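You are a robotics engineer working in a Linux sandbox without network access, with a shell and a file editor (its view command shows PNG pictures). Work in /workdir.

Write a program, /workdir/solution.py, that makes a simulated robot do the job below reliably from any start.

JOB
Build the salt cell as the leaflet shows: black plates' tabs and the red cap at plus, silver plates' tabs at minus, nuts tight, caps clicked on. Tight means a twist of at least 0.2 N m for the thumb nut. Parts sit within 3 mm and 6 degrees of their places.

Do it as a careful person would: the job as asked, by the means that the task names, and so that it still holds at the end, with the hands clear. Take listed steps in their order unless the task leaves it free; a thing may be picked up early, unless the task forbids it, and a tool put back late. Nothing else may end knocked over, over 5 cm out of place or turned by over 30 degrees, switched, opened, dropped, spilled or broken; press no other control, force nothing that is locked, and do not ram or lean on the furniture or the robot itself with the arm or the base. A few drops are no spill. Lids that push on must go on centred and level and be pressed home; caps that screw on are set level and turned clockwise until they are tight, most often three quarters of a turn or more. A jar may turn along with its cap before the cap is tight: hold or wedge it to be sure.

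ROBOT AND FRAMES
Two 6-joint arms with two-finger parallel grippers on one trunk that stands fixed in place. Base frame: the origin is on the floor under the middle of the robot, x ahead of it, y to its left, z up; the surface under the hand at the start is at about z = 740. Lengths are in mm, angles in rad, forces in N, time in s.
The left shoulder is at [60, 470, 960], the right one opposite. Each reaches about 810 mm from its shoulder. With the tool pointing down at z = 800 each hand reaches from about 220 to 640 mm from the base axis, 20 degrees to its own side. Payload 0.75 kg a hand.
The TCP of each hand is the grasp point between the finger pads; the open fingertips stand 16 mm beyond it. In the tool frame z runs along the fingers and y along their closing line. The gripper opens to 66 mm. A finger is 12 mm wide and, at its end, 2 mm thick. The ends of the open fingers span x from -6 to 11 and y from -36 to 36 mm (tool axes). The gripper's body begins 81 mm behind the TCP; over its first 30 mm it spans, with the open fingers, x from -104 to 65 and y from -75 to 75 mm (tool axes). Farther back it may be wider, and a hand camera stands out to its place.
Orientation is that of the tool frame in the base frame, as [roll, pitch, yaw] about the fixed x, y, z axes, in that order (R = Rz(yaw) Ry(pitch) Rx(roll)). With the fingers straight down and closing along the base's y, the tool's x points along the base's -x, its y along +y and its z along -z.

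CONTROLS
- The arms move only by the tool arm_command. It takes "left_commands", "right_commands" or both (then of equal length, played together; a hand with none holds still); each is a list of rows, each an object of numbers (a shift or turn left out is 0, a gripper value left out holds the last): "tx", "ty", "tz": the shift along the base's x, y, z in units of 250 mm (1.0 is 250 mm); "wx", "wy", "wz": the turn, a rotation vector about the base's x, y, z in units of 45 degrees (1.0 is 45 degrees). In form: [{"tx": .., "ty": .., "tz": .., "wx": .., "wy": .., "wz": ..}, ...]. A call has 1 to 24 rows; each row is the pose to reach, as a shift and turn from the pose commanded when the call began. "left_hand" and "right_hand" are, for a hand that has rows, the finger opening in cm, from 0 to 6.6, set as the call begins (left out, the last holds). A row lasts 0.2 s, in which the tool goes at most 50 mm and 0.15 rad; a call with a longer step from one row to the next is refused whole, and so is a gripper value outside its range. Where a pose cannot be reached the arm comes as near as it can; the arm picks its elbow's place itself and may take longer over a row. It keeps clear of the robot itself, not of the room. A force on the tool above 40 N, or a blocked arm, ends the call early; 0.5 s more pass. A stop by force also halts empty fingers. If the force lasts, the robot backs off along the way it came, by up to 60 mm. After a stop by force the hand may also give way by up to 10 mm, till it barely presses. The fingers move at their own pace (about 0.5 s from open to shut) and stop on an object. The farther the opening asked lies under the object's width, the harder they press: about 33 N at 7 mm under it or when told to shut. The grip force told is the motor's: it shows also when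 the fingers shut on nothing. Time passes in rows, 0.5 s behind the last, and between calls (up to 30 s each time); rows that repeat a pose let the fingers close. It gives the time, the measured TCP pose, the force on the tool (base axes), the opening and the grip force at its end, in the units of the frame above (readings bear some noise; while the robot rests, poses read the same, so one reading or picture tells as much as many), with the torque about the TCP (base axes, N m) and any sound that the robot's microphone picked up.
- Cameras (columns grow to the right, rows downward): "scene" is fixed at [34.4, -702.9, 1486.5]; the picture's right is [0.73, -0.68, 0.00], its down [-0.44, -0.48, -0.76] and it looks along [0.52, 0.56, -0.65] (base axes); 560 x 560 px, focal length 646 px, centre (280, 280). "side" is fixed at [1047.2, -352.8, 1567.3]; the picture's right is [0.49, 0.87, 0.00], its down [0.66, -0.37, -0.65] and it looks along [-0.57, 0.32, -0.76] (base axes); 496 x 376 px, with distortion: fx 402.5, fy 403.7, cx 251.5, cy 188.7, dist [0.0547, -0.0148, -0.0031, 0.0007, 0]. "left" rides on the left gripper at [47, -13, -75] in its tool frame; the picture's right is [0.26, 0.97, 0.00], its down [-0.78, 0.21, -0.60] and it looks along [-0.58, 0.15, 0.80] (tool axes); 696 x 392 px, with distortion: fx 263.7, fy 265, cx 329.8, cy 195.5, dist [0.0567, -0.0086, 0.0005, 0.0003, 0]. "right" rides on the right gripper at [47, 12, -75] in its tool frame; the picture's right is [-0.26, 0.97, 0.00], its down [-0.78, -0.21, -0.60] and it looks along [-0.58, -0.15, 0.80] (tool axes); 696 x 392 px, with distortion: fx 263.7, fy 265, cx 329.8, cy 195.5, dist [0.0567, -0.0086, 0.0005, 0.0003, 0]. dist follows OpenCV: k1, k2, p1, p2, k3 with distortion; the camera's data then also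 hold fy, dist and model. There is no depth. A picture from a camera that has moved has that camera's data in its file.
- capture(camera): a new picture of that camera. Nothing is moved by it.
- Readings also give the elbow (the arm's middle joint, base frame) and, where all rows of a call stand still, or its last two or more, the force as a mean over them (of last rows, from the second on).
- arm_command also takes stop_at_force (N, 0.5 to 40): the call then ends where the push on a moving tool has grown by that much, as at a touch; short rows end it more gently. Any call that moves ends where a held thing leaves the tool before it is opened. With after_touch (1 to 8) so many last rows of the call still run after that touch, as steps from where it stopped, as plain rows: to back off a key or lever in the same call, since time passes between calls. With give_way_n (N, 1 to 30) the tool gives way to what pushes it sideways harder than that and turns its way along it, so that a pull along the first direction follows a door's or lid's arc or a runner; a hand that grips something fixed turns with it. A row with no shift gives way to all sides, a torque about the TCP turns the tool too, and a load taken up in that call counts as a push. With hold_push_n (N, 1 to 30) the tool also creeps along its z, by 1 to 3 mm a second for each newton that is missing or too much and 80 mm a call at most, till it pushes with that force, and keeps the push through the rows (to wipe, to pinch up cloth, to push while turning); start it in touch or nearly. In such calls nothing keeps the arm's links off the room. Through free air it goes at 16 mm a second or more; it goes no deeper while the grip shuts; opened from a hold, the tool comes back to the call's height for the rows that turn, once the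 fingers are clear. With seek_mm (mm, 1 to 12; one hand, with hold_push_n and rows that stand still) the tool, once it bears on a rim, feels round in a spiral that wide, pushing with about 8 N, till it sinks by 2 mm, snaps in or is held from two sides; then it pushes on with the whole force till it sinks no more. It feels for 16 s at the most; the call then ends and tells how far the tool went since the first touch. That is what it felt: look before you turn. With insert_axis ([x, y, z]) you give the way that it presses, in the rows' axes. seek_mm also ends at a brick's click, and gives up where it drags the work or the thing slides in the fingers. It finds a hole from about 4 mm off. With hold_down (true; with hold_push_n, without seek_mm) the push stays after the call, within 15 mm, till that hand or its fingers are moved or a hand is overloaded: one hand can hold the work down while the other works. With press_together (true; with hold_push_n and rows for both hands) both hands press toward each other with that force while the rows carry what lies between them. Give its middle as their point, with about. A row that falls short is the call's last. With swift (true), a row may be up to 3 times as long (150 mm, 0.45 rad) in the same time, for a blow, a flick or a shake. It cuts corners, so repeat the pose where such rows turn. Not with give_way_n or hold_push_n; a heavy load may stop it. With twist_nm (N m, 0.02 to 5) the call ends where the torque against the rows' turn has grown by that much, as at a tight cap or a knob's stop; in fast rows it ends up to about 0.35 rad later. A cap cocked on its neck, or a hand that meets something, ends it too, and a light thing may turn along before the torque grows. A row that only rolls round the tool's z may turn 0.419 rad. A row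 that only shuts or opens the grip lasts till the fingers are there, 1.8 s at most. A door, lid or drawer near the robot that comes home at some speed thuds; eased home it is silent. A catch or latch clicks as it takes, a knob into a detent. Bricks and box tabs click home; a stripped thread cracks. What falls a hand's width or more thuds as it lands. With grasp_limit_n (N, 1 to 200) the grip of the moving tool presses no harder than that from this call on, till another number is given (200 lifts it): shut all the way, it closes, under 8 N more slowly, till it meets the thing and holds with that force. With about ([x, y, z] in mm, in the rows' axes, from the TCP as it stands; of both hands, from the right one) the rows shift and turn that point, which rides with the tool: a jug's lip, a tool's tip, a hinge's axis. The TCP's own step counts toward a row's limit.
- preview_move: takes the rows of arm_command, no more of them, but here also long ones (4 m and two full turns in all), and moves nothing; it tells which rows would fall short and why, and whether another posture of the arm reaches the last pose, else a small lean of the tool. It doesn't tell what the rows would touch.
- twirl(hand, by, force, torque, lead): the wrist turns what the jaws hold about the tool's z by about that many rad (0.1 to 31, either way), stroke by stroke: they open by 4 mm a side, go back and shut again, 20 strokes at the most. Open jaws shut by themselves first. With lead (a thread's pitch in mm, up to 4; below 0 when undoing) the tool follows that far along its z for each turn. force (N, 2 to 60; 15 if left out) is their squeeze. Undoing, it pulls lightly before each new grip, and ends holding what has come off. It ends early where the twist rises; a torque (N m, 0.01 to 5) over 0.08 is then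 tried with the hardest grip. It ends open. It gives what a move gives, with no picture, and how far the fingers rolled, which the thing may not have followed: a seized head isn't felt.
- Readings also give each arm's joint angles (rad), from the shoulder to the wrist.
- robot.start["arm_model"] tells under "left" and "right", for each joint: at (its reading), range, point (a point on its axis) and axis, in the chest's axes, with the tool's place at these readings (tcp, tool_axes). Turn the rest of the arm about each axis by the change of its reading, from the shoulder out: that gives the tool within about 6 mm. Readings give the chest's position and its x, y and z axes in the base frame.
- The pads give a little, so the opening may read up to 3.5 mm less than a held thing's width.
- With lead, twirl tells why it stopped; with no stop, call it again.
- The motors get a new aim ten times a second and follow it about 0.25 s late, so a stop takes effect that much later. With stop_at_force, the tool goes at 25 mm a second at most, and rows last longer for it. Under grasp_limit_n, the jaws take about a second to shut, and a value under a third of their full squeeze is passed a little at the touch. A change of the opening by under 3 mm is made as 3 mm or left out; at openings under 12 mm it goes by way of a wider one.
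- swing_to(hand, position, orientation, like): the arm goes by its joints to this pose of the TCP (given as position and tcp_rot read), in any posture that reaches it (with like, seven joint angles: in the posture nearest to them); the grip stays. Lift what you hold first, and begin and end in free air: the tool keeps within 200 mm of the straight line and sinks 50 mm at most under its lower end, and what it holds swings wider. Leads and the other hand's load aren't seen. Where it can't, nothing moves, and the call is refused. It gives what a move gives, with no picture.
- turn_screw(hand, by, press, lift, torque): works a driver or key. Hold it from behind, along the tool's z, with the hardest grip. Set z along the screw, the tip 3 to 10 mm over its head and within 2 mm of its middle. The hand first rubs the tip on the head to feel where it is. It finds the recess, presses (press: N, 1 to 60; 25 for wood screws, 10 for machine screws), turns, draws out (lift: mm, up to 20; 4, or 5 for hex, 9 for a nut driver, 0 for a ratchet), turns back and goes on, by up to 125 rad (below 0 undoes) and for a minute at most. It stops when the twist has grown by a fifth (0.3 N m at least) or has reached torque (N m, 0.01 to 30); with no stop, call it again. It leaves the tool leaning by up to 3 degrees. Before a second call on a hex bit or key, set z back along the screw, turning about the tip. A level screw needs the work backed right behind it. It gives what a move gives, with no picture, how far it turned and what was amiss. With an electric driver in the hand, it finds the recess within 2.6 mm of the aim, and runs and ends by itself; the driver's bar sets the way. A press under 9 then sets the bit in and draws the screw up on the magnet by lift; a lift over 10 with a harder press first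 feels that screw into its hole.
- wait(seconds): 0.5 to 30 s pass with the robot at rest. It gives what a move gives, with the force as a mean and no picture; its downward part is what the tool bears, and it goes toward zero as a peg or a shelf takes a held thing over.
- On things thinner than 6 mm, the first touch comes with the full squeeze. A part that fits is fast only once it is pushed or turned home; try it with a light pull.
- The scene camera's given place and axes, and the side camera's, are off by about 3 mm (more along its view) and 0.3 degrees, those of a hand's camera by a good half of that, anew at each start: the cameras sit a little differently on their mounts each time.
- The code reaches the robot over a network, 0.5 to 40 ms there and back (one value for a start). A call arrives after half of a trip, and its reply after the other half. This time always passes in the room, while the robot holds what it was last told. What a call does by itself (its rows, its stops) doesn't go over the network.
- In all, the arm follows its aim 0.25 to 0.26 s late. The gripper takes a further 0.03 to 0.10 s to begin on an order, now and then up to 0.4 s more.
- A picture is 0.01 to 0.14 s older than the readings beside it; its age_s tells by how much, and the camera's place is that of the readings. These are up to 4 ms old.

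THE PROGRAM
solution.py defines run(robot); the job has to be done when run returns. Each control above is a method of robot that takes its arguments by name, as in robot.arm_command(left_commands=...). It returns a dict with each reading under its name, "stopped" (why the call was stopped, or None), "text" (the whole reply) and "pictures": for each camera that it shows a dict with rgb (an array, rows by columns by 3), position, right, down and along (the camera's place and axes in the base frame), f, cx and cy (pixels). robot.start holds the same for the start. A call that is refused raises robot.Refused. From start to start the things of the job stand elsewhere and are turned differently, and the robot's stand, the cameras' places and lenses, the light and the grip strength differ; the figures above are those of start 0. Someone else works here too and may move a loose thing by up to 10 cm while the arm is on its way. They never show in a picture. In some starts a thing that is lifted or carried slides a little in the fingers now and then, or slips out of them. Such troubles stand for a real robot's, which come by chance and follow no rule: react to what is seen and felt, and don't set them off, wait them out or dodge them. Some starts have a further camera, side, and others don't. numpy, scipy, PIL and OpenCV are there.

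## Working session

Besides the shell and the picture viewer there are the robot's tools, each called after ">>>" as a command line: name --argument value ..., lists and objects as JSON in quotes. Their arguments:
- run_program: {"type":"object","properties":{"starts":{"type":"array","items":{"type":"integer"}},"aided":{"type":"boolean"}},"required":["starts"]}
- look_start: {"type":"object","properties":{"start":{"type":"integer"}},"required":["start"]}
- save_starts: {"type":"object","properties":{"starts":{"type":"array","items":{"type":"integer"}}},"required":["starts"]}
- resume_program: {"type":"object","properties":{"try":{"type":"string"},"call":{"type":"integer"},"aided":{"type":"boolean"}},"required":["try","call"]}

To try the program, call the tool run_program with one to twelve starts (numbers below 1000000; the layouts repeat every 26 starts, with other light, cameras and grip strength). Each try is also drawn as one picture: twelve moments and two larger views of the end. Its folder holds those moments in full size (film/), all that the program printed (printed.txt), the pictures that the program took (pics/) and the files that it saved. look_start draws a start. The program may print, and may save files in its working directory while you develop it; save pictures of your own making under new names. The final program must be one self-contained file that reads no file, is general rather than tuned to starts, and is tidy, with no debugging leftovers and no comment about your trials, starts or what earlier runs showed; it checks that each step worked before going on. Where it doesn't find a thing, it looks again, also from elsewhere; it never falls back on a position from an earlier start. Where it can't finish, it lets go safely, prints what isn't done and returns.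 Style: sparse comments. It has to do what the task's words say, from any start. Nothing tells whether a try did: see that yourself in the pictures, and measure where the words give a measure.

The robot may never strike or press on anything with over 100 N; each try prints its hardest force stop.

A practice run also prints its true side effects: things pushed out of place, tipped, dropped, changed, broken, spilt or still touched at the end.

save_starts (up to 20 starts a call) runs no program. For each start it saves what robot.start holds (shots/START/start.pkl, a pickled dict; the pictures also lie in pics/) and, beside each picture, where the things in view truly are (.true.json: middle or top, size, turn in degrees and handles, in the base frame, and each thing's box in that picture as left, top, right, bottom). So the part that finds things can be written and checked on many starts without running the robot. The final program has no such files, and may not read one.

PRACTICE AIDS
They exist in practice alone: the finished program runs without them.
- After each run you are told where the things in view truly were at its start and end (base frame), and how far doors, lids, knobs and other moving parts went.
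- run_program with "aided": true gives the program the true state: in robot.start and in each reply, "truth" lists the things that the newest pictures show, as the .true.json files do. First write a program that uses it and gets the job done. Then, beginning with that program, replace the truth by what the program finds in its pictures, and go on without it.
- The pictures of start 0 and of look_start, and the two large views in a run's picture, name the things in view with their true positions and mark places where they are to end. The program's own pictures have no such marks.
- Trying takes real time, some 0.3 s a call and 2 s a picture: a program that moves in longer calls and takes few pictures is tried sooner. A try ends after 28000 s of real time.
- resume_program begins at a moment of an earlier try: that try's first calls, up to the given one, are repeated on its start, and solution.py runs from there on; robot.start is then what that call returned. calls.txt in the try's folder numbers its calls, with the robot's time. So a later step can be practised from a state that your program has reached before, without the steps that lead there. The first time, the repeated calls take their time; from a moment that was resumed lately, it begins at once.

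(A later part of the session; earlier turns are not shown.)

```bash
cd /workdir/dev; ls; ls src; wc -l src/*; cat src/a_geo.py src/b_shape.py
```

```text
an2.py
an3.py
an4.py
an5.py
an6.py
an7.py
an8.py
ba0.pkl
ba0.py
ba1.pkl
ba1.py
ba2.py
det.pkl
devlib.py
devrun.py
e2.py
e3.py
eng.py
hid.py
hid2.py
hp.py
kin0.py
lay.py
mk.sh
old
pnp0.py
res.npy
rough.py
src
t1.py
t10.py
t11.py
t12.py
t13.py
t14.py
t15.py
t2.py
t3.py
t4.py
t5.py
t6.py
t7.py
t8.py
t9.py
tile.py
tl.py
u.py
x1.py
x2.py
x3.py
x4.py
x5.py
x6.py
x7.py
xh.py
xh2.py
xlib.py
a_geo.py
b_shape.py
c_view.py
d_world.py
e_arm.py
e_arm2.py
f_find.py
   85 src/a_geo.py
  153 src/b_shape.py
  209 src/c_view.py
   99 src/d_world.py
  201 src/e_arm.py
  144 src/e_arm2.py
   71 src/f_find.py
  962 total
"""Builds the salt cell with two soft arms, guided by model fits in the hand cameras' pictures.

Lengths are in mm, poses are 4x4 matrices in the base frame, twists are (shift, turn).
"""
import cv2
import numpy as np
from numpy.linalg import inv, norm
from scipy.spatial.transform import Rotation

TABLE = 740.0
DEG = np.pi / 180
UP = np.array([0.0, 0.0, 1.0])
TWIST_SCALE = np.array([1, 1, 1, 100, 100, 100])  # weighs a turn by what it does 100 mm away


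class Trouble(Exception):
    """A step that did not work out."""


class Lost(Trouble):
    """A part is not where it was thought to be."""


# ---------------------------------------------------------------- geometry

def rot_x(a):
    c, s = np.cos(a), np.sin(a)
    return np.array([[1, 0, 0], [0, c, -s], [0, s, c]])


def rot_y(a):
    c, s = np.cos(a), np.sin(a)
    return np.array([[c, 0, s], [0, 1, 0], [-s, 0, c]])


def rot_z(a):
    c, s = np.cos(a), np.sin(a)
    return np.array([[c, -s, 0], [s, c, 0], [0, 0, 1]])


def rot_of(vector):
    return cv2.Rodrigues(np.array(vector, float))[0]


def vector_of(R):
    return Rotation.from_matrix(R).as_rotvec()


def frame(p=(0, 0, 0), R=np.eye(3)):
    T = np.eye(4)
    T[:3, :3], T[:3, 3] = R, p
    return T


def carry(T, points):
    return np.asarray(points, float) @ T[:3, :3].T + T[:3, 3]


def shifted(T, by):
    return frame(T[:3, 3] + by, T[:3, :3])


def twisted(T, twist):
    return frame(T[:3, 3] + twist[:3], rot_of(twist[3:]) @ T[:3, :3])


def twist_between(A, B):
    return np.r_[B[:3, 3] - A[:3, 3], vector_of(B[:3, :3] @ A[:3, :3].T)]


def heading(v):
    return np.arctan2(v[1], v[0])


def wrapped(a, period=2 * np.pi):
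    return (a + period / 2) % period - period / 2


def unit(v):
    return v / (norm(v, axis=-1, keepdims=True) + 1e-12)


def spread(shift, turn):
    """Covariance of a twist from standard deviations in mm and degrees."""
    return np.diag(np.r_[np.ones(3) * shift, np.ones(3) * turn * DEG] ** 2 + 1e-12)


# ---------------------------------------------------------------- shapes

# Red minus green, blue minus green and log brightness, relative to the table's colour; then their spreads.
COLOURS = {
    'wood': (0.22, -0.24, -0.15, 0.09, 0.10, 0.40),
    'teal': (-0.50, 0.17, -0.35, 0.18, 0.10, 0.50),
    'white': (-0.03, 0.07, 0.25, 0.05, 0.07, 0.22),
    'rod': (-0.03, 0.05, 0.10, 0.08, 0.08, 0.30),
    'brass': (0.12, -0.52, -0.35, 0.16, 0.22, 0.50),
    'black': (-0.04, 0.11, -0.90, 0.10, 0.12, 0.40),
    'silver': (-0.08, 0.14, 0.05, 0.04, 0.05, 0.30),
    'blue': (-0.41, 0.53, -0.05, 0.16, 0.18, 0.45),
    'yellow': (0.14, -0.58, -0.05, 0.10, 0.22, 0.40),
    'red': (0.85, 0.02, -0.45, 0.30, 0.12, 0.45),
    'jet': (0.0, 0.05, -1.30, 0.10, 0.10, 0.45),
}
MATERIALS = list(COLOURS)
PALETTE = np.array([COLOURS[m] for m in MATERIALS])


class Solid:
    """An upright box or cylinder, with upright holes (x, y, radius). Only `edges` are looked for."""

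    def __init__(self, material, x, y, z, rounded=False, holes=(), edges='top side'):
        self.material = MATERIALS.index(material)
        self.lo, self.hi = np.array([x, y, z], float).T
        self.rounded, self.holes, self.edges = rounded, holes, edges
        self.middle = (self.lo + self.hi) / 2
        self.radius = (self.hi[0] - self.lo[0]) / 2

    def hit(self, origin, rays):
        """Distance along each ray to this solid, infinite for a miss."""
        with np.errstate(divide='ignore', invalid='ignore'):
            a, b = (self.lo - origin) / rays, (self.hi - origin) / rays
            near, far = np.minimum(a, b), np.maximum(a, b)
            enter, leave = near.max(1), far.min(1)
            if self.rounded:
                first, last = self._circle(origin, rays, self.middle[:2], self.radius)
                enter, leave = np.maximum(near[:, 2], first), np.minimum(far[:, 2], last)
            for x, y, radius in self.holes:
                first, last = self._circle(origin, rays, (x, y), radius)
                enter = np.where((first < enter) & (enter < last), last, enter)
            return np.where((enter < leave) & (enter > 0), enter, np.inf)

    def distance(self, points):
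        """How far each point lies outside this solid; below zero inside it."""
        beyond = abs(points - self.middle) - (self.hi - self.middle)
        if self.rounded:
            beyond = np.stack([norm((points - self.middle)[..., :2], axis=-1) - self.radius, beyond[..., 2]], -1)
        return norm(np.maximum(beyond, 0), axis=-1) + np.minimum(beyond.max(-1), 0)

    @staticmethod
    def _circle(origin, rays, centre, radius):
        o, d = origin[:2] - centre, rays[:, :2]
        a, b = (d * d).sum(1), d @ o
        root = np.sqrt(b * b - a * (o @ o - radius ** 2))
        return (-b - root) / a, (-b + root) / a

    def outline(self, eye):
        """Rows of point, tangent and a direction that leads off the face, for the edges seen from `eye`."""
        rows = []

        def line(a, b, out):
            count = int(max(2, min(norm(b - a) / 2, 30)))
            for k in (np.arange(count) + 0.5) / count:
                rows.append(np.r_[a + (b - a) * (0.06 + 0.88 * k), unit(b - a), out])

        def circle(x, y, z, radius, sign, count, axial=0):
            for a in np.arange(count) * 2 * np.pi / count:
                c, s = np.cos(a), np.sin(a)
                rows.append([x + radius * c, y + radius * s, z, -s, c, 0, sign * c, sign * s, axial])

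        above = eye[2] > self.middle[2]
        z0, z1 = (self.lo[2], self.hi[2]) if above else (self.hi[2], self.lo[2])
        if 'top' in self.edges:
            for x, y, radius in self.holes:
                circle(x, y, z1, radius, -1, 20)
        if self.rounded:
            if 'top' in self.edges:
                circle(*self.middle[:2], z1, self.radius, 1, int(12 + 3 * self.radius))
            for name, z, axial in (('mouth', self.lo[2], -1), ('crown', self.hi[2], 1)):
                if name in self.edges:
                    circle(*self.middle[:2], z, self.radius, 1, int(12 + 3 * self.radius), axial)
            away = eye[:2] - self.middle[:2]
            if 'side' in self.edges and norm(away) > self.radius:
                for sign in (-1, 1):
                    out = rot_z(heading(away) + sign * np.arccos(self.radius / norm(away)))[:, 0]
                    foot = np.r_[self.middle[:2], 0] + out * self.radius
                    line(foot + z0 * UP, foot + z1 * UP, out)
        else:
            corners = np.array([[x, y, 0] for x, y in zip(
                (self.lo[0], self.hi[0], self.hi[0], self.lo[0]), (self.lo[1], self.lo[1], self.hi[1], self.hi[1]))])
            for a, b in zip(corners, np.roll(corners, -1, 0)):
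                out = np.cross(unit(b - a), UP)
                facing = out @ (eye - a) > 0
                if 'top' in self.edges and not (facing and 'foot' in self.edges):
                    line(a + z1 * UP, b + z1 * UP, out)
                elif facing and 'foot' in self.edges:
                    line(a + z0 * UP, b + z0 * UP, np.sign(z0 - z1) * UP)
        return np.array(rows, float).reshape(-1, 9)


def box(material, x, y, z, **more):
    return Solid(material, x, y, z, **more)


def cylinder(material, x, y, radius, z, **more):
    return Solid(material, (x - radius, x + radius), (y - radius, y + radius), z, rounded=True, **more)


def plate(material, side):
    return [box(material, (-24.9, 24.9), (-65, 64.9), (0, 2), holes=[(0, -40, 3.7), (0, 40, 3.7)], edges='top foot'),
            box(material, sorted((side * 11.2, side * 24.9)), (60, 86.8), (0, 2), edges='top foot')]


def cap(material):
    return [cylinder(material, 0, 0, CAP_RADIUS, (0, 16.2), edges='side mouth'),
            cylinder(material, 0, 0, 7.5, (16.2, 17.5), edges='side'),
            cylinder(material, 0, 0, 6.5, (17.5, 18.8), edges='side'),
            cylinder(material, 0, 0, 5.4, (18.8, CAP_LENGTH), edges='side crown')]


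# Each frame stands on the thing's underside. The cell's y leads from between the rods to its head, its x to plus.
SIDES = (-1, 1)
ROD_Y, ROD_TOP, BOSS_TOP = 40, 90, 28
POST_X, POST_Y, POST_TOP, HEAD_TOP = 21, 121, 71, 58
CAP_RADIUS, CAP_LENGTH = 8, 20.1
RACK_TOP, RACK_PITCH = 14, 80
SHAPES = {
    'cell': [box('wood', (-59.9, 59.9), (-94.5, 159.8), (0, 8), edges='top foot'),
             box('wood', (-11, 11), (-116.4, 181.7), (0, 8), edges='top foot'),
             box('teal', (-23.9, 23.9), (-70, 95), (8, 19.2), edges='top foot'),
             box('teal', (-38.9, 38.9), (91.4, 133.2), (8, HEAD_TOP), edges='top'),
             box('wood', (-20, 20), (-79, -71), (8, 18), edges=''),
             *[box('wood', sorted((s * 25, s * 33)), (-67, -37), (8, 18), edges='') for s in SIDES],
             *[box('wood', sorted((s * 40, s * 48)), (96, 128), (8, 18), edges='') for s in SIDES],
             *[box('white', sorted((s * 12.8, s * 29.2)), (93.6, 110), (HEAD_TOP, HEAD_TOP + 0.1), edges='top')
               for s in SIDES],
             *[cylinder('brass', s * POST_X, POST_Y, 2.9, (HEAD_TOP, POST_TOP)) for s in SIDES],
             *[cylinder('teal', 0, s * ROD_Y, 9, (19.2, BOSS_TOP), edges='') for s in SIDES],
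             *[cylinder('rod', 0, s * ROD_Y, 3.05, (BOSS_TOP, ROD_TOP - 0.8)) for s in SIDES]],
    'black plate': plate('black', 1),
    'silver plate': plate('silver', -1),
    'bar': [box('blue', (-14, 14), (-60, 60), (0, 8), holes=[(0, -40, 3.6), (0, 40, 3.6)], edges='top foot')],
    'ring': [cylinder('white', 0, 0, 9.0, (0, 8), holes=[(0, 0, 3.5)], edges='top')],
    'nut': [cylinder('yellow', 0, 0, 13, (0, 15), holes=[(0, 0, 3.1)], edges='top')],
    'red cap': cap('red'),
    'black cap': cap('jet'),
    'rack': [box('wood', (-117, 117), (-56, 56), (0, 5), edges=''),
             *[box('wood', (-117, 117), sorted((s * 48, s * 56)), (0, RACK_TOP - 0.1), edges='') for s in SIDES]],
}
```

```bash
cd /workdir/dev; cat src/c_view.py src/d_world.py
```

```text
# ---------------------------------------------------------------- pictures

# One finger in the tool frame, y counted outward from its pad: the tip, the waist and the knuckle.
FINGER_TIP = np.array([[-2.3, 0.2, 16], [7.9, 0.2, 16], [7.5, 2.1, 16], [-2.3, 2.1, 16]])
FINGER_WAIST = np.array([[-17.8, 4.3, -30], [17.2, 4.3, -30], [17.2, 21.2, -30], [-17.8, 21.2, -30]])
FINGER_KNUCKLE = np.array([[17, 2, -30], [20, 22, -32], [25, 42, -48], [29, 2, -48], [29, 42, -62],
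                           [-26, 4, -62], [-26, 42, -62], [-18, 4, -30]])
RIMMED = [MATERIALS.index('white'), MATERIALS.index('yellow')]  # these show a rim even against their own flank


def colour_features(rgb):
    light = rgb.mean(-1) + 0.15
    return np.stack([(rgb[..., 0] - rgb[..., 1]) / light, (rgb[..., 2] - rgb[..., 1]) / light,
                     np.log(np.maximum(light, 0.05) / 1.15)], -1)


def strangeness(features, material):
    """How many spreads a colour lies from a material's."""
    row = PALETTE[MATERIALS.index(material) if isinstance(material, str) else material]
    return norm((features - row[..., :3]) / row[..., 3:], axis=-1)


class View:
    """A picture taken from the pose `camera`. A hand's view also has the camera's mount and the opening."""

    def __init__(self, picture, camera, mount=None, opening=None):
        self.rgb = np.asarray(picture['rgb'], np.float32)
        self.focal = np.array([picture['f'], picture.get('fy', picture['f'])], float)
        self.centre = np.array([picture['cx'], picture['cy']], float)
        self.lens = np.array(picture.get('dist', np.zeros(5)), float)
        self.camera = camera
        self.image = None
        self.free = np.zeros(self.rgb.shape[:2], np.uint8)
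        self.free[3:-3, 3:-3] = 1
        if mount is not None:
            self.mask_fingers(mount, opening)

    def pixels(self, points, camera=None):
        p = carry(inv(self.camera if camera is None else camera), points)
        x, y = np.moveaxis(np.clip(p[..., :2] / np.maximum(p[..., 2:], 1), -1.9, 1.9), -1, 0)
        k1, k2, p1, p2, k3 = self.lens
        r2 = x * x + y * y
        scale = 1 + r2 * (k1 + r2 * (k2 + r2 * k3))
        bent = [x * scale + 2 * p1 * x * y + p2 * (r2 + 2 * x * x), y * scale + p1 * (r2 + 2 * y * y) + 2 * p2 * x * y]
        return np.where(p[..., 2:] > 5, np.stack(bent, -1) * self.focal + self.centre, -99)

    def rays(self, pixels):
        flat = (np.asarray(pixels, float).reshape(-1, 1, 2) - self.centre) / self.focal
        flat = cv2.undistortPoints(flat, np.eye(3), self.lens)[:, 0]
        return unit(np.c_[flat, np.ones(len(flat))] @ self.camera[:3, :3].T)

    def ground(self, pixels, z):
        rays, eye = self.rays(pixels), self.camera[:3, 3]
        return eye + rays * ((z - eye[2]) / np.minimum(rays[:, 2], -1e-3))[:, None]

    def mask_fingers(self, mount, opening):
        for side in SIDES:
            for part in (np.r_[FINGER_TIP, FINGER_WAIST], FINGER_KNUCKLE):
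                points = (part + [0, opening / 2, 0]) * [1, side, 1]
                p = carry(inv(mount), points)
                hull = cv2.convexHull((p[:, :2] / np.maximum(p[:, 2:], 4)).astype(np.float32))[:, 0]
                rim = np.concatenate([np.linspace(a, b, 30) for a, b in zip(hull, np.roll(hull, -1, 0))])
                rim = np.round(self.pixels(np.c_[rim, np.ones(len(rim))] * 50, np.eye(4))).astype(np.int32)
                cv2.fillPoly(self.free, [rim], 0)
                cv2.polylines(self.free, [rim], True, 0, 5)

    @staticmethod
    def sample(image, pixels, interpolation=cv2.INTER_LINEAR):
        flat = np.asarray(pixels, np.float32).reshape(-1, 2)
        grid = np.pad(flat, ((0, -len(flat) % 512 or 512), (0, 0))).reshape(-1, 512, 2)
        values = cv2.remap(image, grid[..., 0].copy(), grid[..., 1].copy(), interpolation)
        return values.reshape(-1, *image.shape[2:])[:len(flat)].reshape(np.shape(pixels)[:-1] + image.shape[2:])

    def visible(self, pixels):
        return self.sample(self.free, pixels, cv2.INTER_NEAREST) > 0

    def shows(self, solids, pose):
        spots = np.concatenate([np.linspace(solid.lo, solid.hi, 5) for solid in solids])
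        return self.visible(self.pixels(carry(pose, spots))).any()

    def table_colour(self):
        x, y = np.meshgrid(np.arange(270, 720, 6.0), np.arange(-600, 450, 6.0))
        pixels = self.pixels(np.stack([x, y, np.full_like(x, TABLE)], -1).reshape(-1, 3))
        seen = self.sample(self.rgb, pixels[self.visible(pixels)])
        seen = seen[(np.ptp(seen, axis=1) < 0.3 * seen.mean(1)) & (seen.mean(1) > 70)]
        return np.percentile(seen, 60, axis=0) if len(seen) > 200 else None

    def balance(self, white):
        self.image = (self.rgb / white).astype(np.float32)

    def cast(self, bodies, rays):
        """Distance and material of what each ray meets first. A body is a pair of solids and their pose."""
        depth, material = np.full(len(rays), np.inf), np.full(len(rays), -1)
        for solids, pose in bodies:
            origin, local = carry(inv(pose), self.camera[:3, 3]), rays @ pose[:3, :3]
            for solid in solids:
                distance = solid.hit(origin, local)
                nearer = distance < depth
                depth[nearer], material[nearer] = distance[nearer], solid.material
        return depth, material

    def model_edges(self, bodies):
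        """The bodies' edges that should show: point, pixel, outward normal, pixels per mm, material, body."""
        eye = self.camera[:3, 3]
        rows = [np.zeros((0, 11))]
        for index, (solids, pose) in enumerate(bodies):
            R = pose[:3, :3]
            for solid in solids:
                o = solid.outline(carry(inv(pose), eye))
                rows.append(np.c_[carry(pose, o[:, :3]), o[:, 3:6] @ R.T, o[:, 6:] @ R.T,
                                  np.tile([solid.material, index], (len(o), 1))])
        rows = np.concatenate(rows)
        rows = rows[self.visible(self.pixels(rows[:, :3]))]
        points, tangents, outward = rows[:, :3], rows[:, 3:6], rows[:, 6:9]
        material, owner = rows[:, 9].astype(int), rows[:, 10].astype(int)
        pixels = self.pixels(points)
        slopes = np.stack([(self.pixels(points + step) - pixels) * 20 for step in np.eye(3) / 20], -1)
        normals = unit(np.einsum('nij,nj->ni', slopes, tangents))[:, ::-1] * [1, -1]
        gain = np.einsum('ni,nij->nj', normals, slopes)
        sign = np.sign((gain * outward).sum(1))[:, None]
        normals, gain = normals * sign, gain * sign
        keep = np.ones(len(rows), bool)
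        if len(rows):
            distance = norm(points - eye, axis=1)
            depth, inside = self.cast(bodies, self.rays(pixels - 1.2 * normals))
            behind, outside = self.cast(bodies, self.rays(pixels + 1.2 * normals))
            keep = (inside == material) & (abs(depth - distance) < 4) & (behind > distance - 2.5)
            keep &= (outside != material) | np.isin(material, RIMMED) & (behind < distance + 6)
        return [a[keep] for a in (points, pixels, normals, gain, material, owner)]

    def picture_edges(self, pixels, normals, material, reach):
        """The three best steps in colour along each normal: their offsets in pixels and their weights."""
        steps = np.arange(-int(reach.max()) - 2.5, int(reach.max()) + 2.6, 0.5)
        line = pixels[:, None] + steps[:, None] * normals[:, None]
        along = (normals[:, ::-1] * [1, -1])[:, None]
        rgb = sum(self.sample(self.image, line + k * along) for k in (-1, 0, 1)) / 3
        free = self.visible(line)
        change = rgb[:, 2:] - rgb[:, :-2]
        change = (change[:, 2:] + 2 * change[:, 1:-1] + change[:, :-2])[:, 2:-2] / 4
        grey = change.mean(-1, keepdims=True)
        size = norm(grey + 2 * (change - grey), axis=-1)
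        before, at, after = size[:, :-2], size[:, 1:-1], size[:, 2:]
        offsets = steps[5:-5] + 0.25 * np.clip((after - before) / (2 * at - before - after + 1e-6), -1, 1)
        odd = strangeness(colour_features(rgb), material[:, None])
        inner, outer = odd[:, 1:-9], odd[:, 9:-1]
        weight = (at >= before) & (at > after) & (abs(offsets) < reach[:, None]) & free[:, 1:-9] & free[:, 9:-1]
        weight = weight * at ** 2 / (at ** 2 + 0.07 ** 2) / (1 + (inner / 3) ** 4) / (1 + np.exp(np.clip(2 * (inner - outer), -9, 9)))
        best = np.argsort(-weight, axis=1)[:, :3]
        return np.take_along_axis(offsets, best, 1), np.take_along_axis(weight, best, 1)

    def fit(self, bodies, basis, rounds=3):
        """Lays the bodies' edges on the picture's.

        basis[0] turns standard normal unknowns into the camera's twist, basis[1:] into the bodies'.
        Gives the unknowns, their covariance, and for each body its edges sought and found.
        """
        first = [self.camera] + [pose for _, pose in bodies]
        ones = np.eye(basis.shape[2])
        total, belief, information = np.zeros(len(ones)), ones, 0 * ones
        sought = found = np.zeros(len(bodies))
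        for number in range(rounds):
            poses = [twisted(pose, twist) for pose, twist in zip(first, basis @ total)]
            self.camera = poses[0]
            points, pixels, normals, gain, material, owner = self.model_edges(
                [(solids, pose) for (solids, _), pose in zip(bodies, poses[1:])])
            if len(points) < 6:
                break
            J = -np.c_[gain, np.cross(points - poses[0][:3, 3], gain)] @ basis[0]
            for index in np.unique(owner):
                own = owner == index
                J[own] += np.c_[gain[own], np.cross(points[own] - poses[index + 1][:3, 3], gain[own])] @ basis[index + 1]
            scatter = np.sqrt(((J @ belief) * J).sum(1))
            reach = np.clip(2.5 * scatter + 2, 3, 30)
            offsets, weights = self.picture_edges(pixels, normals, material, reach)
            step, information, agreed = agree(J, offsets, weights, total, belief, reach)
            total = total + step
            belief = inv(ones + information / (30 if number == 0 else 1))
            sought, found = np.bincount(owner, minlength=len(bodies)), np.bincount(owner, agreed, len(bodies))
        self.camera = first[0]
        return total, inv(ones + information), sought, found


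def agree(J, offsets, weights, total, belief, reach):
    """The step that most edge candidates agree on, the information they give, and each edge's support."""
    def support(steps, width):
        miss = offsets - (steps @ J.T)[..., None]
        return weights * np.exp(-0.5 * (miss / width) ** 2)

    def cost(steps, width):
        return ((total + steps) ** 2).sum(-1) / 2 - np.log(support(steps, width).max(-1) + 0.15).sum(-1) / 3

    starts = np.zeros((1, len(total)))
    if np.percentile(reach, 90) > 6:
        draws = np.random.default_rng(0).standard_normal((300, len(total))) @ np.linalg.cholesky(belief).T
        starts = np.r_[starts, draws[np.argsort(cost(draws, np.maximum(reach / 6, 1)[:, None]))[:4]]]
    results = []
    for step in starts:
        for width in np.geomspace(np.maximum(reach / 4, 1.0), 0.6, 9):
            share = support(step, width[:, None])
            share = share / (share.sum(1, keepdims=True) + 0.08)
            trust = (share * weights).sum(1) / (1.5 * width) ** 2
            target = (share * offsets).sum(1) / (share.sum(1) + 1e-9)
            information = J.T @ (J * trust[:, None])
            step = np.linalg.solve(np.eye(len(total)) + information, J.T @ (trust * target) - total)
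        results.append((cost(step, 0.8), step, information))
    _, step, information = min(results, key=lambda r: r[0])
    return step, information, np.minimum(support(step, 1.0).max(1) * 2.5, 1)


# ---------------------------------------------------------------- what is known of the world

class Thing:
    """A part or a camera. `seat` is its pose on the hand or the cell that carries it, else in the base frame."""

    def __init__(self, kind, seat, carrier=None):
        self.kind, self.seat, self.carrier = kind, seat, carrier
        self.solids = SHAPES.get(kind, [])
        self.low = np.min([solid.lo for solid in self.solids] or [0 * UP], 0)
        self.high = np.max([solid.hi for solid in self.solids] or [0 * UP], 0)
        self.slots = None
        self.sought, self.match = 0, 0.0

    @property
    def pose(self):
        return self.seat if self.carrier is None else self.carrier.pose @ self.seat

    @property
    def place(self):
        return self.pose[:3, 3]

    def slopes(self, size):
        """Its twist per unit of each of the world's unknowns."""
        if self.carrier is None:
            H, R = np.zeros((6, size)), np.eye(3)
        else:
            H, R = self.carrier.slopes(size), self.carrier.pose[:3, :3]
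            H[:3] += np.cross(H[3:].T, R @ self.seat[:3, 3]).T
        H[:, self.slots] = np.kron(np.eye(2), R)
        return H

    def correct(self, change):
        self.seat = twisted(self.seat, change)


class World:
    """One Kalman filter over the arms' errors, the cameras' mounts and the parts' poses."""

    def __init__(self):
        self.members, self.things = [], []
        self.doubt = np.zeros((0, 0))

    @property
    def cell(self):
        return next((thing for thing in self.things if thing.kind == 'cell'), None)

    def loose(self, kind):
        return [thing for thing in self.things if thing.kind == kind and thing.carrier is None]

    def enrol(self, member, doubt):
        member.slots = slice(len(self.doubt), len(self.doubt) + len(doubt))
        self.doubt = np.pad(self.doubt, (0, len(doubt)))
        self.members.append(member)
        self.reset(member.slots, doubt)
        return member

    def add(self, kind, pose, doubt):
        self.things.append(self.enrol(Thing(kind, pose), doubt))
        return self.things[-1]

    def reset(self, slots, doubt, kept=0.0):
        self.doubt[slots] *= kept
        self.doubt[:, slots] *= kept
        self.doubt[slots, slots] += doubt

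    def put(self, thing, pose, doubt, carrier=None):
        thing.seat, thing.carrier = pose if carrier is None else inv(carrier.pose) @ pose, carrier
        self.blur(thing, doubt, 0.0)

    def blur(self, thing, doubt, kept=1.0):
        """Adds a doubt that is given in the thing's own axes."""
        turn = np.kron(np.eye(2), thing.seat[:3, :3])
        self.reset(thing.slots, turn @ doubt @ turn.T, kept)

    def observe(self, camera, view, least=0.55):
        """Fits the things in view, and learns from it if enough of their edges are found."""
        for thing in self.things:
            thing.sought, thing.match = 0, 0.0
            self.blur(thing, spread([0.03, 0.03, 0], [0, 0, 0.02]))
        seen = [thing for thing in self.things if view.shows(thing.solids, thing.pose)]
        root = np.linalg.cholesky(self.doubt + 1e-12 * np.eye(len(self.doubt)))
        while seen:
            basis = np.array([member.slopes(len(root)) for member in (camera, *seen)]) @ root
            _, size, axes = np.linalg.svd((basis * TWIST_SCALE[:, None]).reshape(-1, len(root)), full_matrices=False)
            axes = axes[size > 0.05].T
            unknowns, left, sought, found = view.fit([(thing.solids, thing.pose) for thing in seen], basis @ axes)
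            for thing, count, share in zip(seen, sought, found / np.maximum(sought, 12)):
                thing.sought, thing.match = count, share
            if found.sum() < max(least * sought.sum(), 15):
                break
            gain = root @ axes
            self.doubt -= gain @ (np.eye(len(left)) - left) @ gain.T
            for member in self.members:
                member.correct((gain @ unknowns)[member.slots])
            view.camera = camera.pose
            return True
        return False
```

```bash
cd /workdir/dev; cat src/e_arm.py src/e_arm2.py
```

```text
# ---------------------------------------------------------------- arms

ELBOW = np.array([59.55, 0, 300])
UPPER, FORE, HAND = norm(ELBOW), 300.0, 199.8
CRANK = np.arctan2(ELBOW[0], ELBOW[2])
JOINT_READINGS = [0, 1, 3, 4, 5, 6]
JOINT_SIGNS = {'left': np.array([-1, 1, 1, -1, 1, -1]), 'right': np.ones(6)}
JOINT_LOW = np.array([-3.0, -1.7, 0.5, -2.95, 0.15, -2.97])
JOINT_HIGH = np.array([3.0, 1.17, 3.0, 2.95, 2.15, 2.97])
ROW_KEYS = ('tx', 'ty', 'tz', 'wx', 'wy', 'wz')
ROW_UNITS = np.array([250, 250, 250, 45 * DEG, 45 * DEG, 45 * DEG])


def forward(q):
    """The tool's pose from the shoulder, and its twist per unit of each joint."""
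    R0 = rot_z(q[0])
    R1 = R0 @ rot_y(q[1])
    R2 = R1 @ rot_y(q[2])
    R3 = R2 @ rot_z(q[3])
    R5 = R3 @ rot_y(q[4]) @ rot_z(q[5])
    elbow = R1 @ ELBOW
    wrist = elbow + R2[:, 2] * FORE
    tcp = wrist + R5[:, 2] * HAND
    axes = np.array([UP, R0[:, 1], R0[:, 1], R2[:, 2], R3[:, 1], R5[:, 2]])
    levers = tcp - np.array([0 * UP, 0 * UP, elbow, wrist, wrist, wrist])
    return frame(tcp, R5), np.c_[np.cross(axes, levers), axes].T


def inverse(pose):
    """Joint angles for a pose from the shoulder; out of reach, the arm is stretched toward it."""
    wrist = pose[:3, 3] - pose[:3, 2] * HAND
    bend = np.arccos(np.clip((wrist @ wrist - UPPER ** 2 - FORE ** 2) / (2 * UPPER * FORE), -1, 1))
    lean = np.arctan2(norm(wrist[:2]), wrist[2]) - np.arctan2(FORE * np.sin(bend), UPPER + FORE * np.cos(bend))
    return with_wrist([heading(wrist), lean - CRANK, bend + CRANK], pose[:3, :3])


def with_wrist(q, R):
    """The first three of these joints, and a wrist that gives the tool the axes R."""
    M = (rot_z(q[0]) @ rot_y(q[1] + q[2])).T @ R
    return np.array([*q[:3], np.arctan2(M[1, 2], M[0, 2]), np.arccos(np.clip(M[2, 2], -1, 1)), np.arctan2(M[2, 1], -M[2, 0])])


def reachable(q):
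    return bool(np.all((JOINT_LOW < q) & (q < JOINT_HIGH)))


def loads(q):
    """A measure of the torque that the arm's weight puts on each joint."""
    elbow, wrist = UPPER * np.sin(q[1] + CRANK), FORE * np.sin(q[1] + q[2])
    across = np.cos(q[1] + q[2]) * np.cos(q[3]) * np.sin(q[4]) + np.sin(q[1] + q[2]) * np.cos(q[4])
    roll = -np.sin(q[1] + q[2]) * np.sin(q[3]) * np.sin(q[4])
    pitch = np.sin(q[1] + q[2]) * np.cos(q[3]) * np.cos(q[4]) + np.cos(q[1] + q[2]) * np.sin(q[4])
    return np.array([0, 3 * elbow + 2 * wrist + 100 * across, 2 * wrist + 100 * across, 100 * roll, 100 * pitch, 0]) / 300


def pointing(azimuth, tilt, roll=0.0):
    """Tool axes: fingers down, leaning by `tilt` toward `azimuth`. At a roll of pi the camera is on top."""
    return rot_z(azimuth) @ rot_y(np.pi - tilt) @ rot_z(roll)


def between(A, B, count):
    twist = twist_between(A, B)
    return [twisted(A, twist * (k + 1) / count) for k in range(count)]


def pose_of_camera(picture):
    axes = np.array([picture['right'], picture['down'], picture['along']]).T
    return frame(picture['position'], Rotation.from_matrix(axes).as_matrix())


class Arm:
    """One arm, steered in joint space: its aim leads each joint by that joint's sag and friction."""

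    SAG = np.array([0, -6.4, -2.7, -23, -20, 0]) * 1e-3
    FRICTION = np.array([2.7, 7, 6.5, 4.7, 4.7, 4.2]) * 1e-3
    FRICTION_PER_LOAD = np.array([0, 3.8, 0, 0, 0, 0]) * 1e-3
    SLACK = np.array([0.5, 0.7, 0.7, 0.3, 0.3, 0.3]) * 1e-3
    # Errors of the readings: joint offsets, give under load, the shoulder's twist, and a passing twist of the tool.
    OFFSETS, GIVE, STAND, PASSING = slice(0, 6), slice(6, 12), slice(12, 18), slice(18, 24)
    ERROR_SIZES = np.r_[np.array([10, 10, 10, 40, 45, 50, 0, 1.5, 3, 6, 6, 0]) * 1e-3,
                        8, 6, 3, 0.005, 0.005, 0.002, 0.3, 0.3, 0.3, 0.0012, 0.0012, 0.0012]

    def __init__(self, robot, world, side):
        self.robot, self.world, self.side = robot, world, side
        start = robot.start
        self.shoulder = np.add(start['chest position'], start['arm_model'][side]['point'][1])
        self.errors = np.zeros(24)
        self.slots = None
        world.enrol(self, np.diag(self.ERROR_SIZES ** 2))
        self.reply, self.q = start, self.joints(start)
        self.way = np.zeros(6)
        self.aim = self.aim_for(self.q, self.way)
        self.pose = self.tool(self.q)
        mount = inv(shifted(forward(self.q)[0], self.shoulder)) @ pose_of_camera(start['pictures'][side])
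        self.camera = world.enrol(Thing(side, mount, self), spread(1.7, 0.2))
        self.white = None

    def joints(self, reply):
        """The joint readings, which are coarse, refined by the pose that is read beside them."""
        q = np.array(reply[self.side + '_joint angles'])[JOINT_READINGS] * JOINT_SIGNS[self.side]
        R = Rotation.from_euler('xyz', reply[self.side + '_tcp_rot']).as_matrix()
        T, J = forward(q)
        weight = np.array([0.007, 0.007, 0.007, 1, 1, 1])
        miss = twist_between(T, frame(reply[self.side + '_position'] - self.shoulder, R))
        return q + np.linalg.lstsq(np.r_[J * weight[:, None], np.eye(6)], np.r_[miss * weight, np.zeros(6)])[0]

    @property
    def opening(self):
        return self.reply[self.side + '_gripper_width']

    def tool(self, q):
        """Where the tool truly is at these joint readings."""
        e = self.errors
        T = forward(q + e[self.OFFSETS] + e[self.GIVE] * loads(q))[0]
        return twisted(twisted(frame(self.shoulder), e[self.STAND]) @ T, e[self.PASSING])

    def solve(self, pose):
        """The joint readings at which the tool truly has this pose."""
        e = self.errors
        q = inverse(inv(twisted(frame(self.shoulder), e[self.STAND])) @ twisted(pose, -e[self.PASSING]))
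        q = q - e[self.OFFSETS]
        return q - e[self.GIVE] * loads(q - e[self.GIVE] * loads(q))

    def slopes(self, size):
        T, J = forward(self.q + self.errors[self.OFFSETS])
        stand = np.eye(6)
        stand[:3, 3:] = np.cross(np.eye(3), T[:3, 3]).T
        H = np.zeros((6, size))
        H[:, self.slots] = np.c_[J, J * loads(self.q), stand, np.eye(6)]
        return H

    def correct(self, change):
        self.errors += change
        self.pose = self.tool(self.q)

    def aim_for(self, q, way):
        load = loads(q)
        return q + self.SAG * load + way * (self.FRICTION + self.FRICTION_PER_LOAD * abs(load))

    def send(self, aims, opening=None, **options):
        """Plays joint aims as rows. Tells why the robot stopped, if it did."""
        rows = []
        for before, aim in zip([self.aim] + aims, aims):
            step = twist_between(forward(before)[0], forward(aim)[0])
            rows += list(np.linspace(before, aim, int(max(norm(step[:3]) / 47, norm(step[3:]) / 0.14)) + 2)[1:])
        if opening is not None:
            options[self.side + '_hand'] = float(np.clip(opening, 0, 66)) / 10
        for first in range(0, len(rows), 24):
            start = forward(self.aim)[0]
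            commands = [dict(zip(ROW_KEYS, (twist_between(start, forward(aim)[0]) / ROW_UNITS).tolist()))
                        for aim in rows[first:first + 24]]
            self.reply = self.robot.arm_command(**{self.side + '_commands': commands}, **options)
            self.aim = rows[first:first + 24][-1]
            stopped = self.reply['stopped'] or next((key for key in self.reply if 'out of reach' in key), None)
            if stopped:
                return stopped
        return None

    def follow(self, path, opening=None, pause=0, touch=False, **options):
        """Leads the joints along a path, after `pause` rows for the fingers. Without a touch it learns from its miss."""
        aims, q, way = [self.aim] * pause, self.q, self.way
        for number, target in enumerate(path):
            moves = ((target - q) * way > 0) | (abs(target - q) > self.SLACK)
            way = np.where(moves, np.sign(target - q), way)
            if number == 0 and (way != self.way).any():
                aims.append(self.aim_for(q, way))
            q = np.where(moves, target, q)
            aims.append(self.aim_for(q, way))
        stopped = self.send(aims + aims[-1:], opening, **options)
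        self.way = way
        self.arrive(stopped)
        if len(path) and not (stopped or touch):
            miss = norm(forward(q)[1] @ (self.q - q) * TWIST_SCALE)
            self.aim = self.aim + (self.q - q) * (0.2 if miss < 7 else 0.7)
        return stopped

    def arrive(self, stopped=None):
        q = self.joints(self.reply)
        if stopped:
            self.aim, self.way = q, np.zeros(6)
        kept = np.exp(-norm(q - self.q) / 0.25)
        J = forward(q)[1] * np.minimum(0.4 * abs(q - self.q) + 1e-4, 0.2e-3)
        passing = slice(self.slots.start + self.PASSING.start, self.slots.stop)
        self.world.reset(passing, (1 - kept ** 2) * np.diag(self.ERROR_SIZES[self.PASSING] ** 2) + J @ J.T, kept)
        self.errors[self.PASSING] *= kept
        self.q, self.pose = q, self.tool(q)

    def line(self, start, end, step=25.0):
        twist = twist_between(start, end)
        count = int(max(norm(twist[:3]), 250 * norm(twist[3:])) / step) + 1
        return [self.solve(pose) for pose in between(start, end, count)]

    def capture(self):
        picture = self.robot.capture(camera=self.side)['pictures'][self.side]
        view = View(picture, self.camera.pose, self.camera.seat, self.opening)
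        if self.white is None:
            self.white = view.table_colour()
        view.balance(self.white)
        return view


# ---------------------------------------------------------------- moving clear of things

def shell(x, y, z, step):
    """Points on the faces of a box."""
    grid = np.stack(np.meshgrid(*[np.linspace(a, b, int((b - a) / step) + 2) for a, b in (x, y, z)], indexing='ij'), -1)
    skin = np.ones(grid.shape[:3], bool)
    skin[1:-1, 1:-1, 1:-1] = False
    return grid[skin]


HOUSING = np.concatenate([shell((-36, 28), (-75, 75), (-112, -72), 11), shell((-105, -36), (-23, 23), (-138, -90), 11),
                          shell((28, 64), (0, 24), (-94, -68), 11), shell((-30, 30), (-35, 35), (-215, -112), 18)])
FINGER = np.concatenate([*np.linspace(FINGER_TIP, FINGER_WAIST, 11),
                         shell((-20, 20), (4, 24), (-48, -30), 9), shell((-26, 28), (2, 42), (-72, -48), 11)])
PLINTH = box('jet', (-300, 170), (-800, 800), (TABLE, 845))
LEAFLET_BEHIND, LEAFLET_SIDE, LEAFLET_LEAN = 125, 330, 0.25  # the room behind the cell that is left to the leaflet
HOVER = 32


class Hand(Arm):
    """An arm that plans its way among the known things."""

    @property
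    def load(self):
        return next((thing for thing in self.world.things if thing.carrier is self), None)

    def outer_points(self, poses, opening, load=None):
        """Points on the hand, and on a load, for each tool pose."""
        parts = [HOUSING * [1, -np.sign(self.shoulder[1]), 1]]
        parts += [(FINGER + [0, opening / 2, 0]) * [1, side, 1] for side in SIDES]
        if load is not None:
            parts += [carry(load.seat, shell(*zip(solid.lo, solid.hi), 9)) for solid in load.solids]
        poses = np.asarray(poses)
        return np.concatenate(parts) @ poses[:, :3, :3].transpose(0, 2, 1) + poses[:, None, :3, 3]

    def room(self, poses, opening, load=None, spare=()):
        """For each tool pose, the gap between the hand and the nearest thing, up to 25 mm."""
        points = self.outer_points(poses, opening, load)
        gaps = np.minimum(points[..., 2] - TABLE, PLINTH.distance(points))
        gaps[:, len(HOUSING):] += 10 * (load is None)  # fingers may come down to the table
        for thing in self.world.things:
            if not isinstance(thing.carrier, Arm) and thing not in spare:
                corners = carry(thing.pose, shell(*zip(thing.low, thing.high), np.inf))
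                near = np.all((points > corners.min(0) - 28) & (points < corners.max(0) + 28), -1)
                if near.any():
                    local = carry(inv(thing.pose), points[near])
                    gaps[near] = np.min([gaps[near]] + [solid.distance(local) for solid in thing.solids], 0)
        gaps[:, :len(HOUSING)] -= 3
        return np.minimum(gaps.min(1), 25)

    def strain(self, pose):
        """How awkward a tool pose is for the joints; infinite where they cannot take it."""
        q = self.solve(pose)
        over = [(1.2 - q[2]) / 0.3, (0.6 - q[4]) / 0.2, (abs(q[3]) - 2.0) / 0.4, (abs(q[5]) - 2.6) / 0.15, (q[1] - 1.0) / 0.1]
        return np.sum(np.maximum(over, 0) ** 2) if reachable(q) else np.inf

    def ascent(self, pose, height, pull):
        """Joint path from a pose: straight up at first, then on to a height, drawn in toward the shoulder."""
        inward = unit((self.shoulder - pose[:3, 3]) * [1, 1, 0])
        rise = max(height - pose[2, 3], 0)
        knee = shifted(pose, min(rise, 25) * UP)
        for more in range(0, 100, 5):
            top = shifted(pose, rise * UP + (pull + more) * inward)
            if self.solve(top)[2] > 0.7:
                break
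        return [self.solve(pose)] + self.line(pose, knee, 30)[:bool(rise)] + self.line(knee, top, 40)[:9 * (rise > 25 or pull + more > 0)]

    def crossings(self, a, b):
        """Joint paths from a to b. Those that keep a load level come first."""
        A, B = forward(a)[0], forward(b)[0]
        shift = norm((A - B)[:3, 3])
        if self.load:
            change = B[:3, :3] @ A[:3, :3].T
            yaw = np.arctan2(change[1, 0] - change[0, 1], change[0, 0] + change[1, 1])
            rest = vector_of(rot_z(-yaw) @ change)
            for turn in (yaw, yaw - np.copysign(2 * np.pi, yaw)):
                shares = np.linspace(0, 1, int(max(shift / 38, np.hypot(turn, norm(rest)) / 0.13)) + 2)
                yield [with_wrist(a + (b - a) * k, rot_z(turn * k) @ rot_of(rest * k) @ A[:3, :3]) for k in shares]
        yield list(np.linspace(a, b, int(max(shift / 42, abs(b - a).max() / 0.13)) + 2))

    def passes(self, path, opening, gap):
        path = np.array(path)
        if not reachable(path[1:-1]) or len(path) > 1 and abs(np.diff(path, axis=0)).max() > 0.6:
            return False
        poses = [self.tool(q) for q in np.r_[path, (path[1:] + path[:-1]) / 2]]
        return self.room(poses, opening, self.load).min() >= gap

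    def spares_leaflet(self, path, opening):
        cell = self.world.cell
        if cell is None:
            return True
        x, y, z = (self.outer_points([self.tool(q) for q in path], opening, self.load) - cell.place).T
        return not np.any((abs(y) < LEAFLET_SIDE) & (x > LEAFLET_BEHIND + LEAFLET_LEAN * z))

    def route(self, goal, opening):
        """Joint path up, across and down to a pose, or None."""
        needed = np.minimum(self.room([self.pose, goal], opening, self.load) - 1.5, 6)
        for choice in range(3):
            for pull, height in [(pull, height) for pull in (0, 60, 130) for height in (0, 800, 835, 870, 910, 960)]:
                up, down = self.ascent(self.pose, height, pull), self.ascent(goal, height, pull)
                for across in list(self.crossings(up[-1], down[-1]))[choice:choice + 1]:
                    if (self.passes(across, opening, 16 if len(across) > 2 else min(needed)) and self.spares_leaflet(across, opening)
                            and self.passes(up, opening, needed[0]) and self.passes(down, opening, needed[1])):
                        return up[1:] + across[1:] + down[-2::-1]
        return None

    def move(self, path, opening=None, **options):
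        """Follows a path and notices a load that is gone."""
        stopped = self.follow(path, opening, **options)
        load = self.load
        if load and opening is None and (self.opening < GRIP_WIDTH[load.kind] - 7 or 'left the tool' in (stopped or '')):
            raise Lost(f'the {load.kind} slipped out of the fingers', load)
        return stopped

    def go(self, pose, step=25.0, **options):
        path = self.line(self.pose, pose, step)
        if not reachable(np.array(path[-1])):
            raise Trouble('out of reach')
        return self.move(path, **options)

    def travel(self, goal, opening=None):
        for _ in range(3):
            path = self.route(goal, max(self.opening, opening or 0)) if reachable(self.solve(goal)) else None
            if path is None:
                raise Trouble('no clear way')
            if not self.move(path, opening):
                return
        raise Trouble('the arm is held up')

    def grip(self, opening):
        self.follow([], opening, pause=2)

    def look(self):
        """Takes a picture and learns from it. A load that has slid in the fingers is sought more widely."""
        view, load = self.capture(), self.load
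        if load:
            self.world.blur(load, spread(0.25, np.multiply(0.4, TURNABLE[load.kind])))
        self.world.observe(self.camera, view)
        if load and load.match < 0.6:
            self.world.blur(load, spread(3, np.multiply(5, TURNABLE[load.kind])))
            self.world.observe(self.camera, view)
        return view
```

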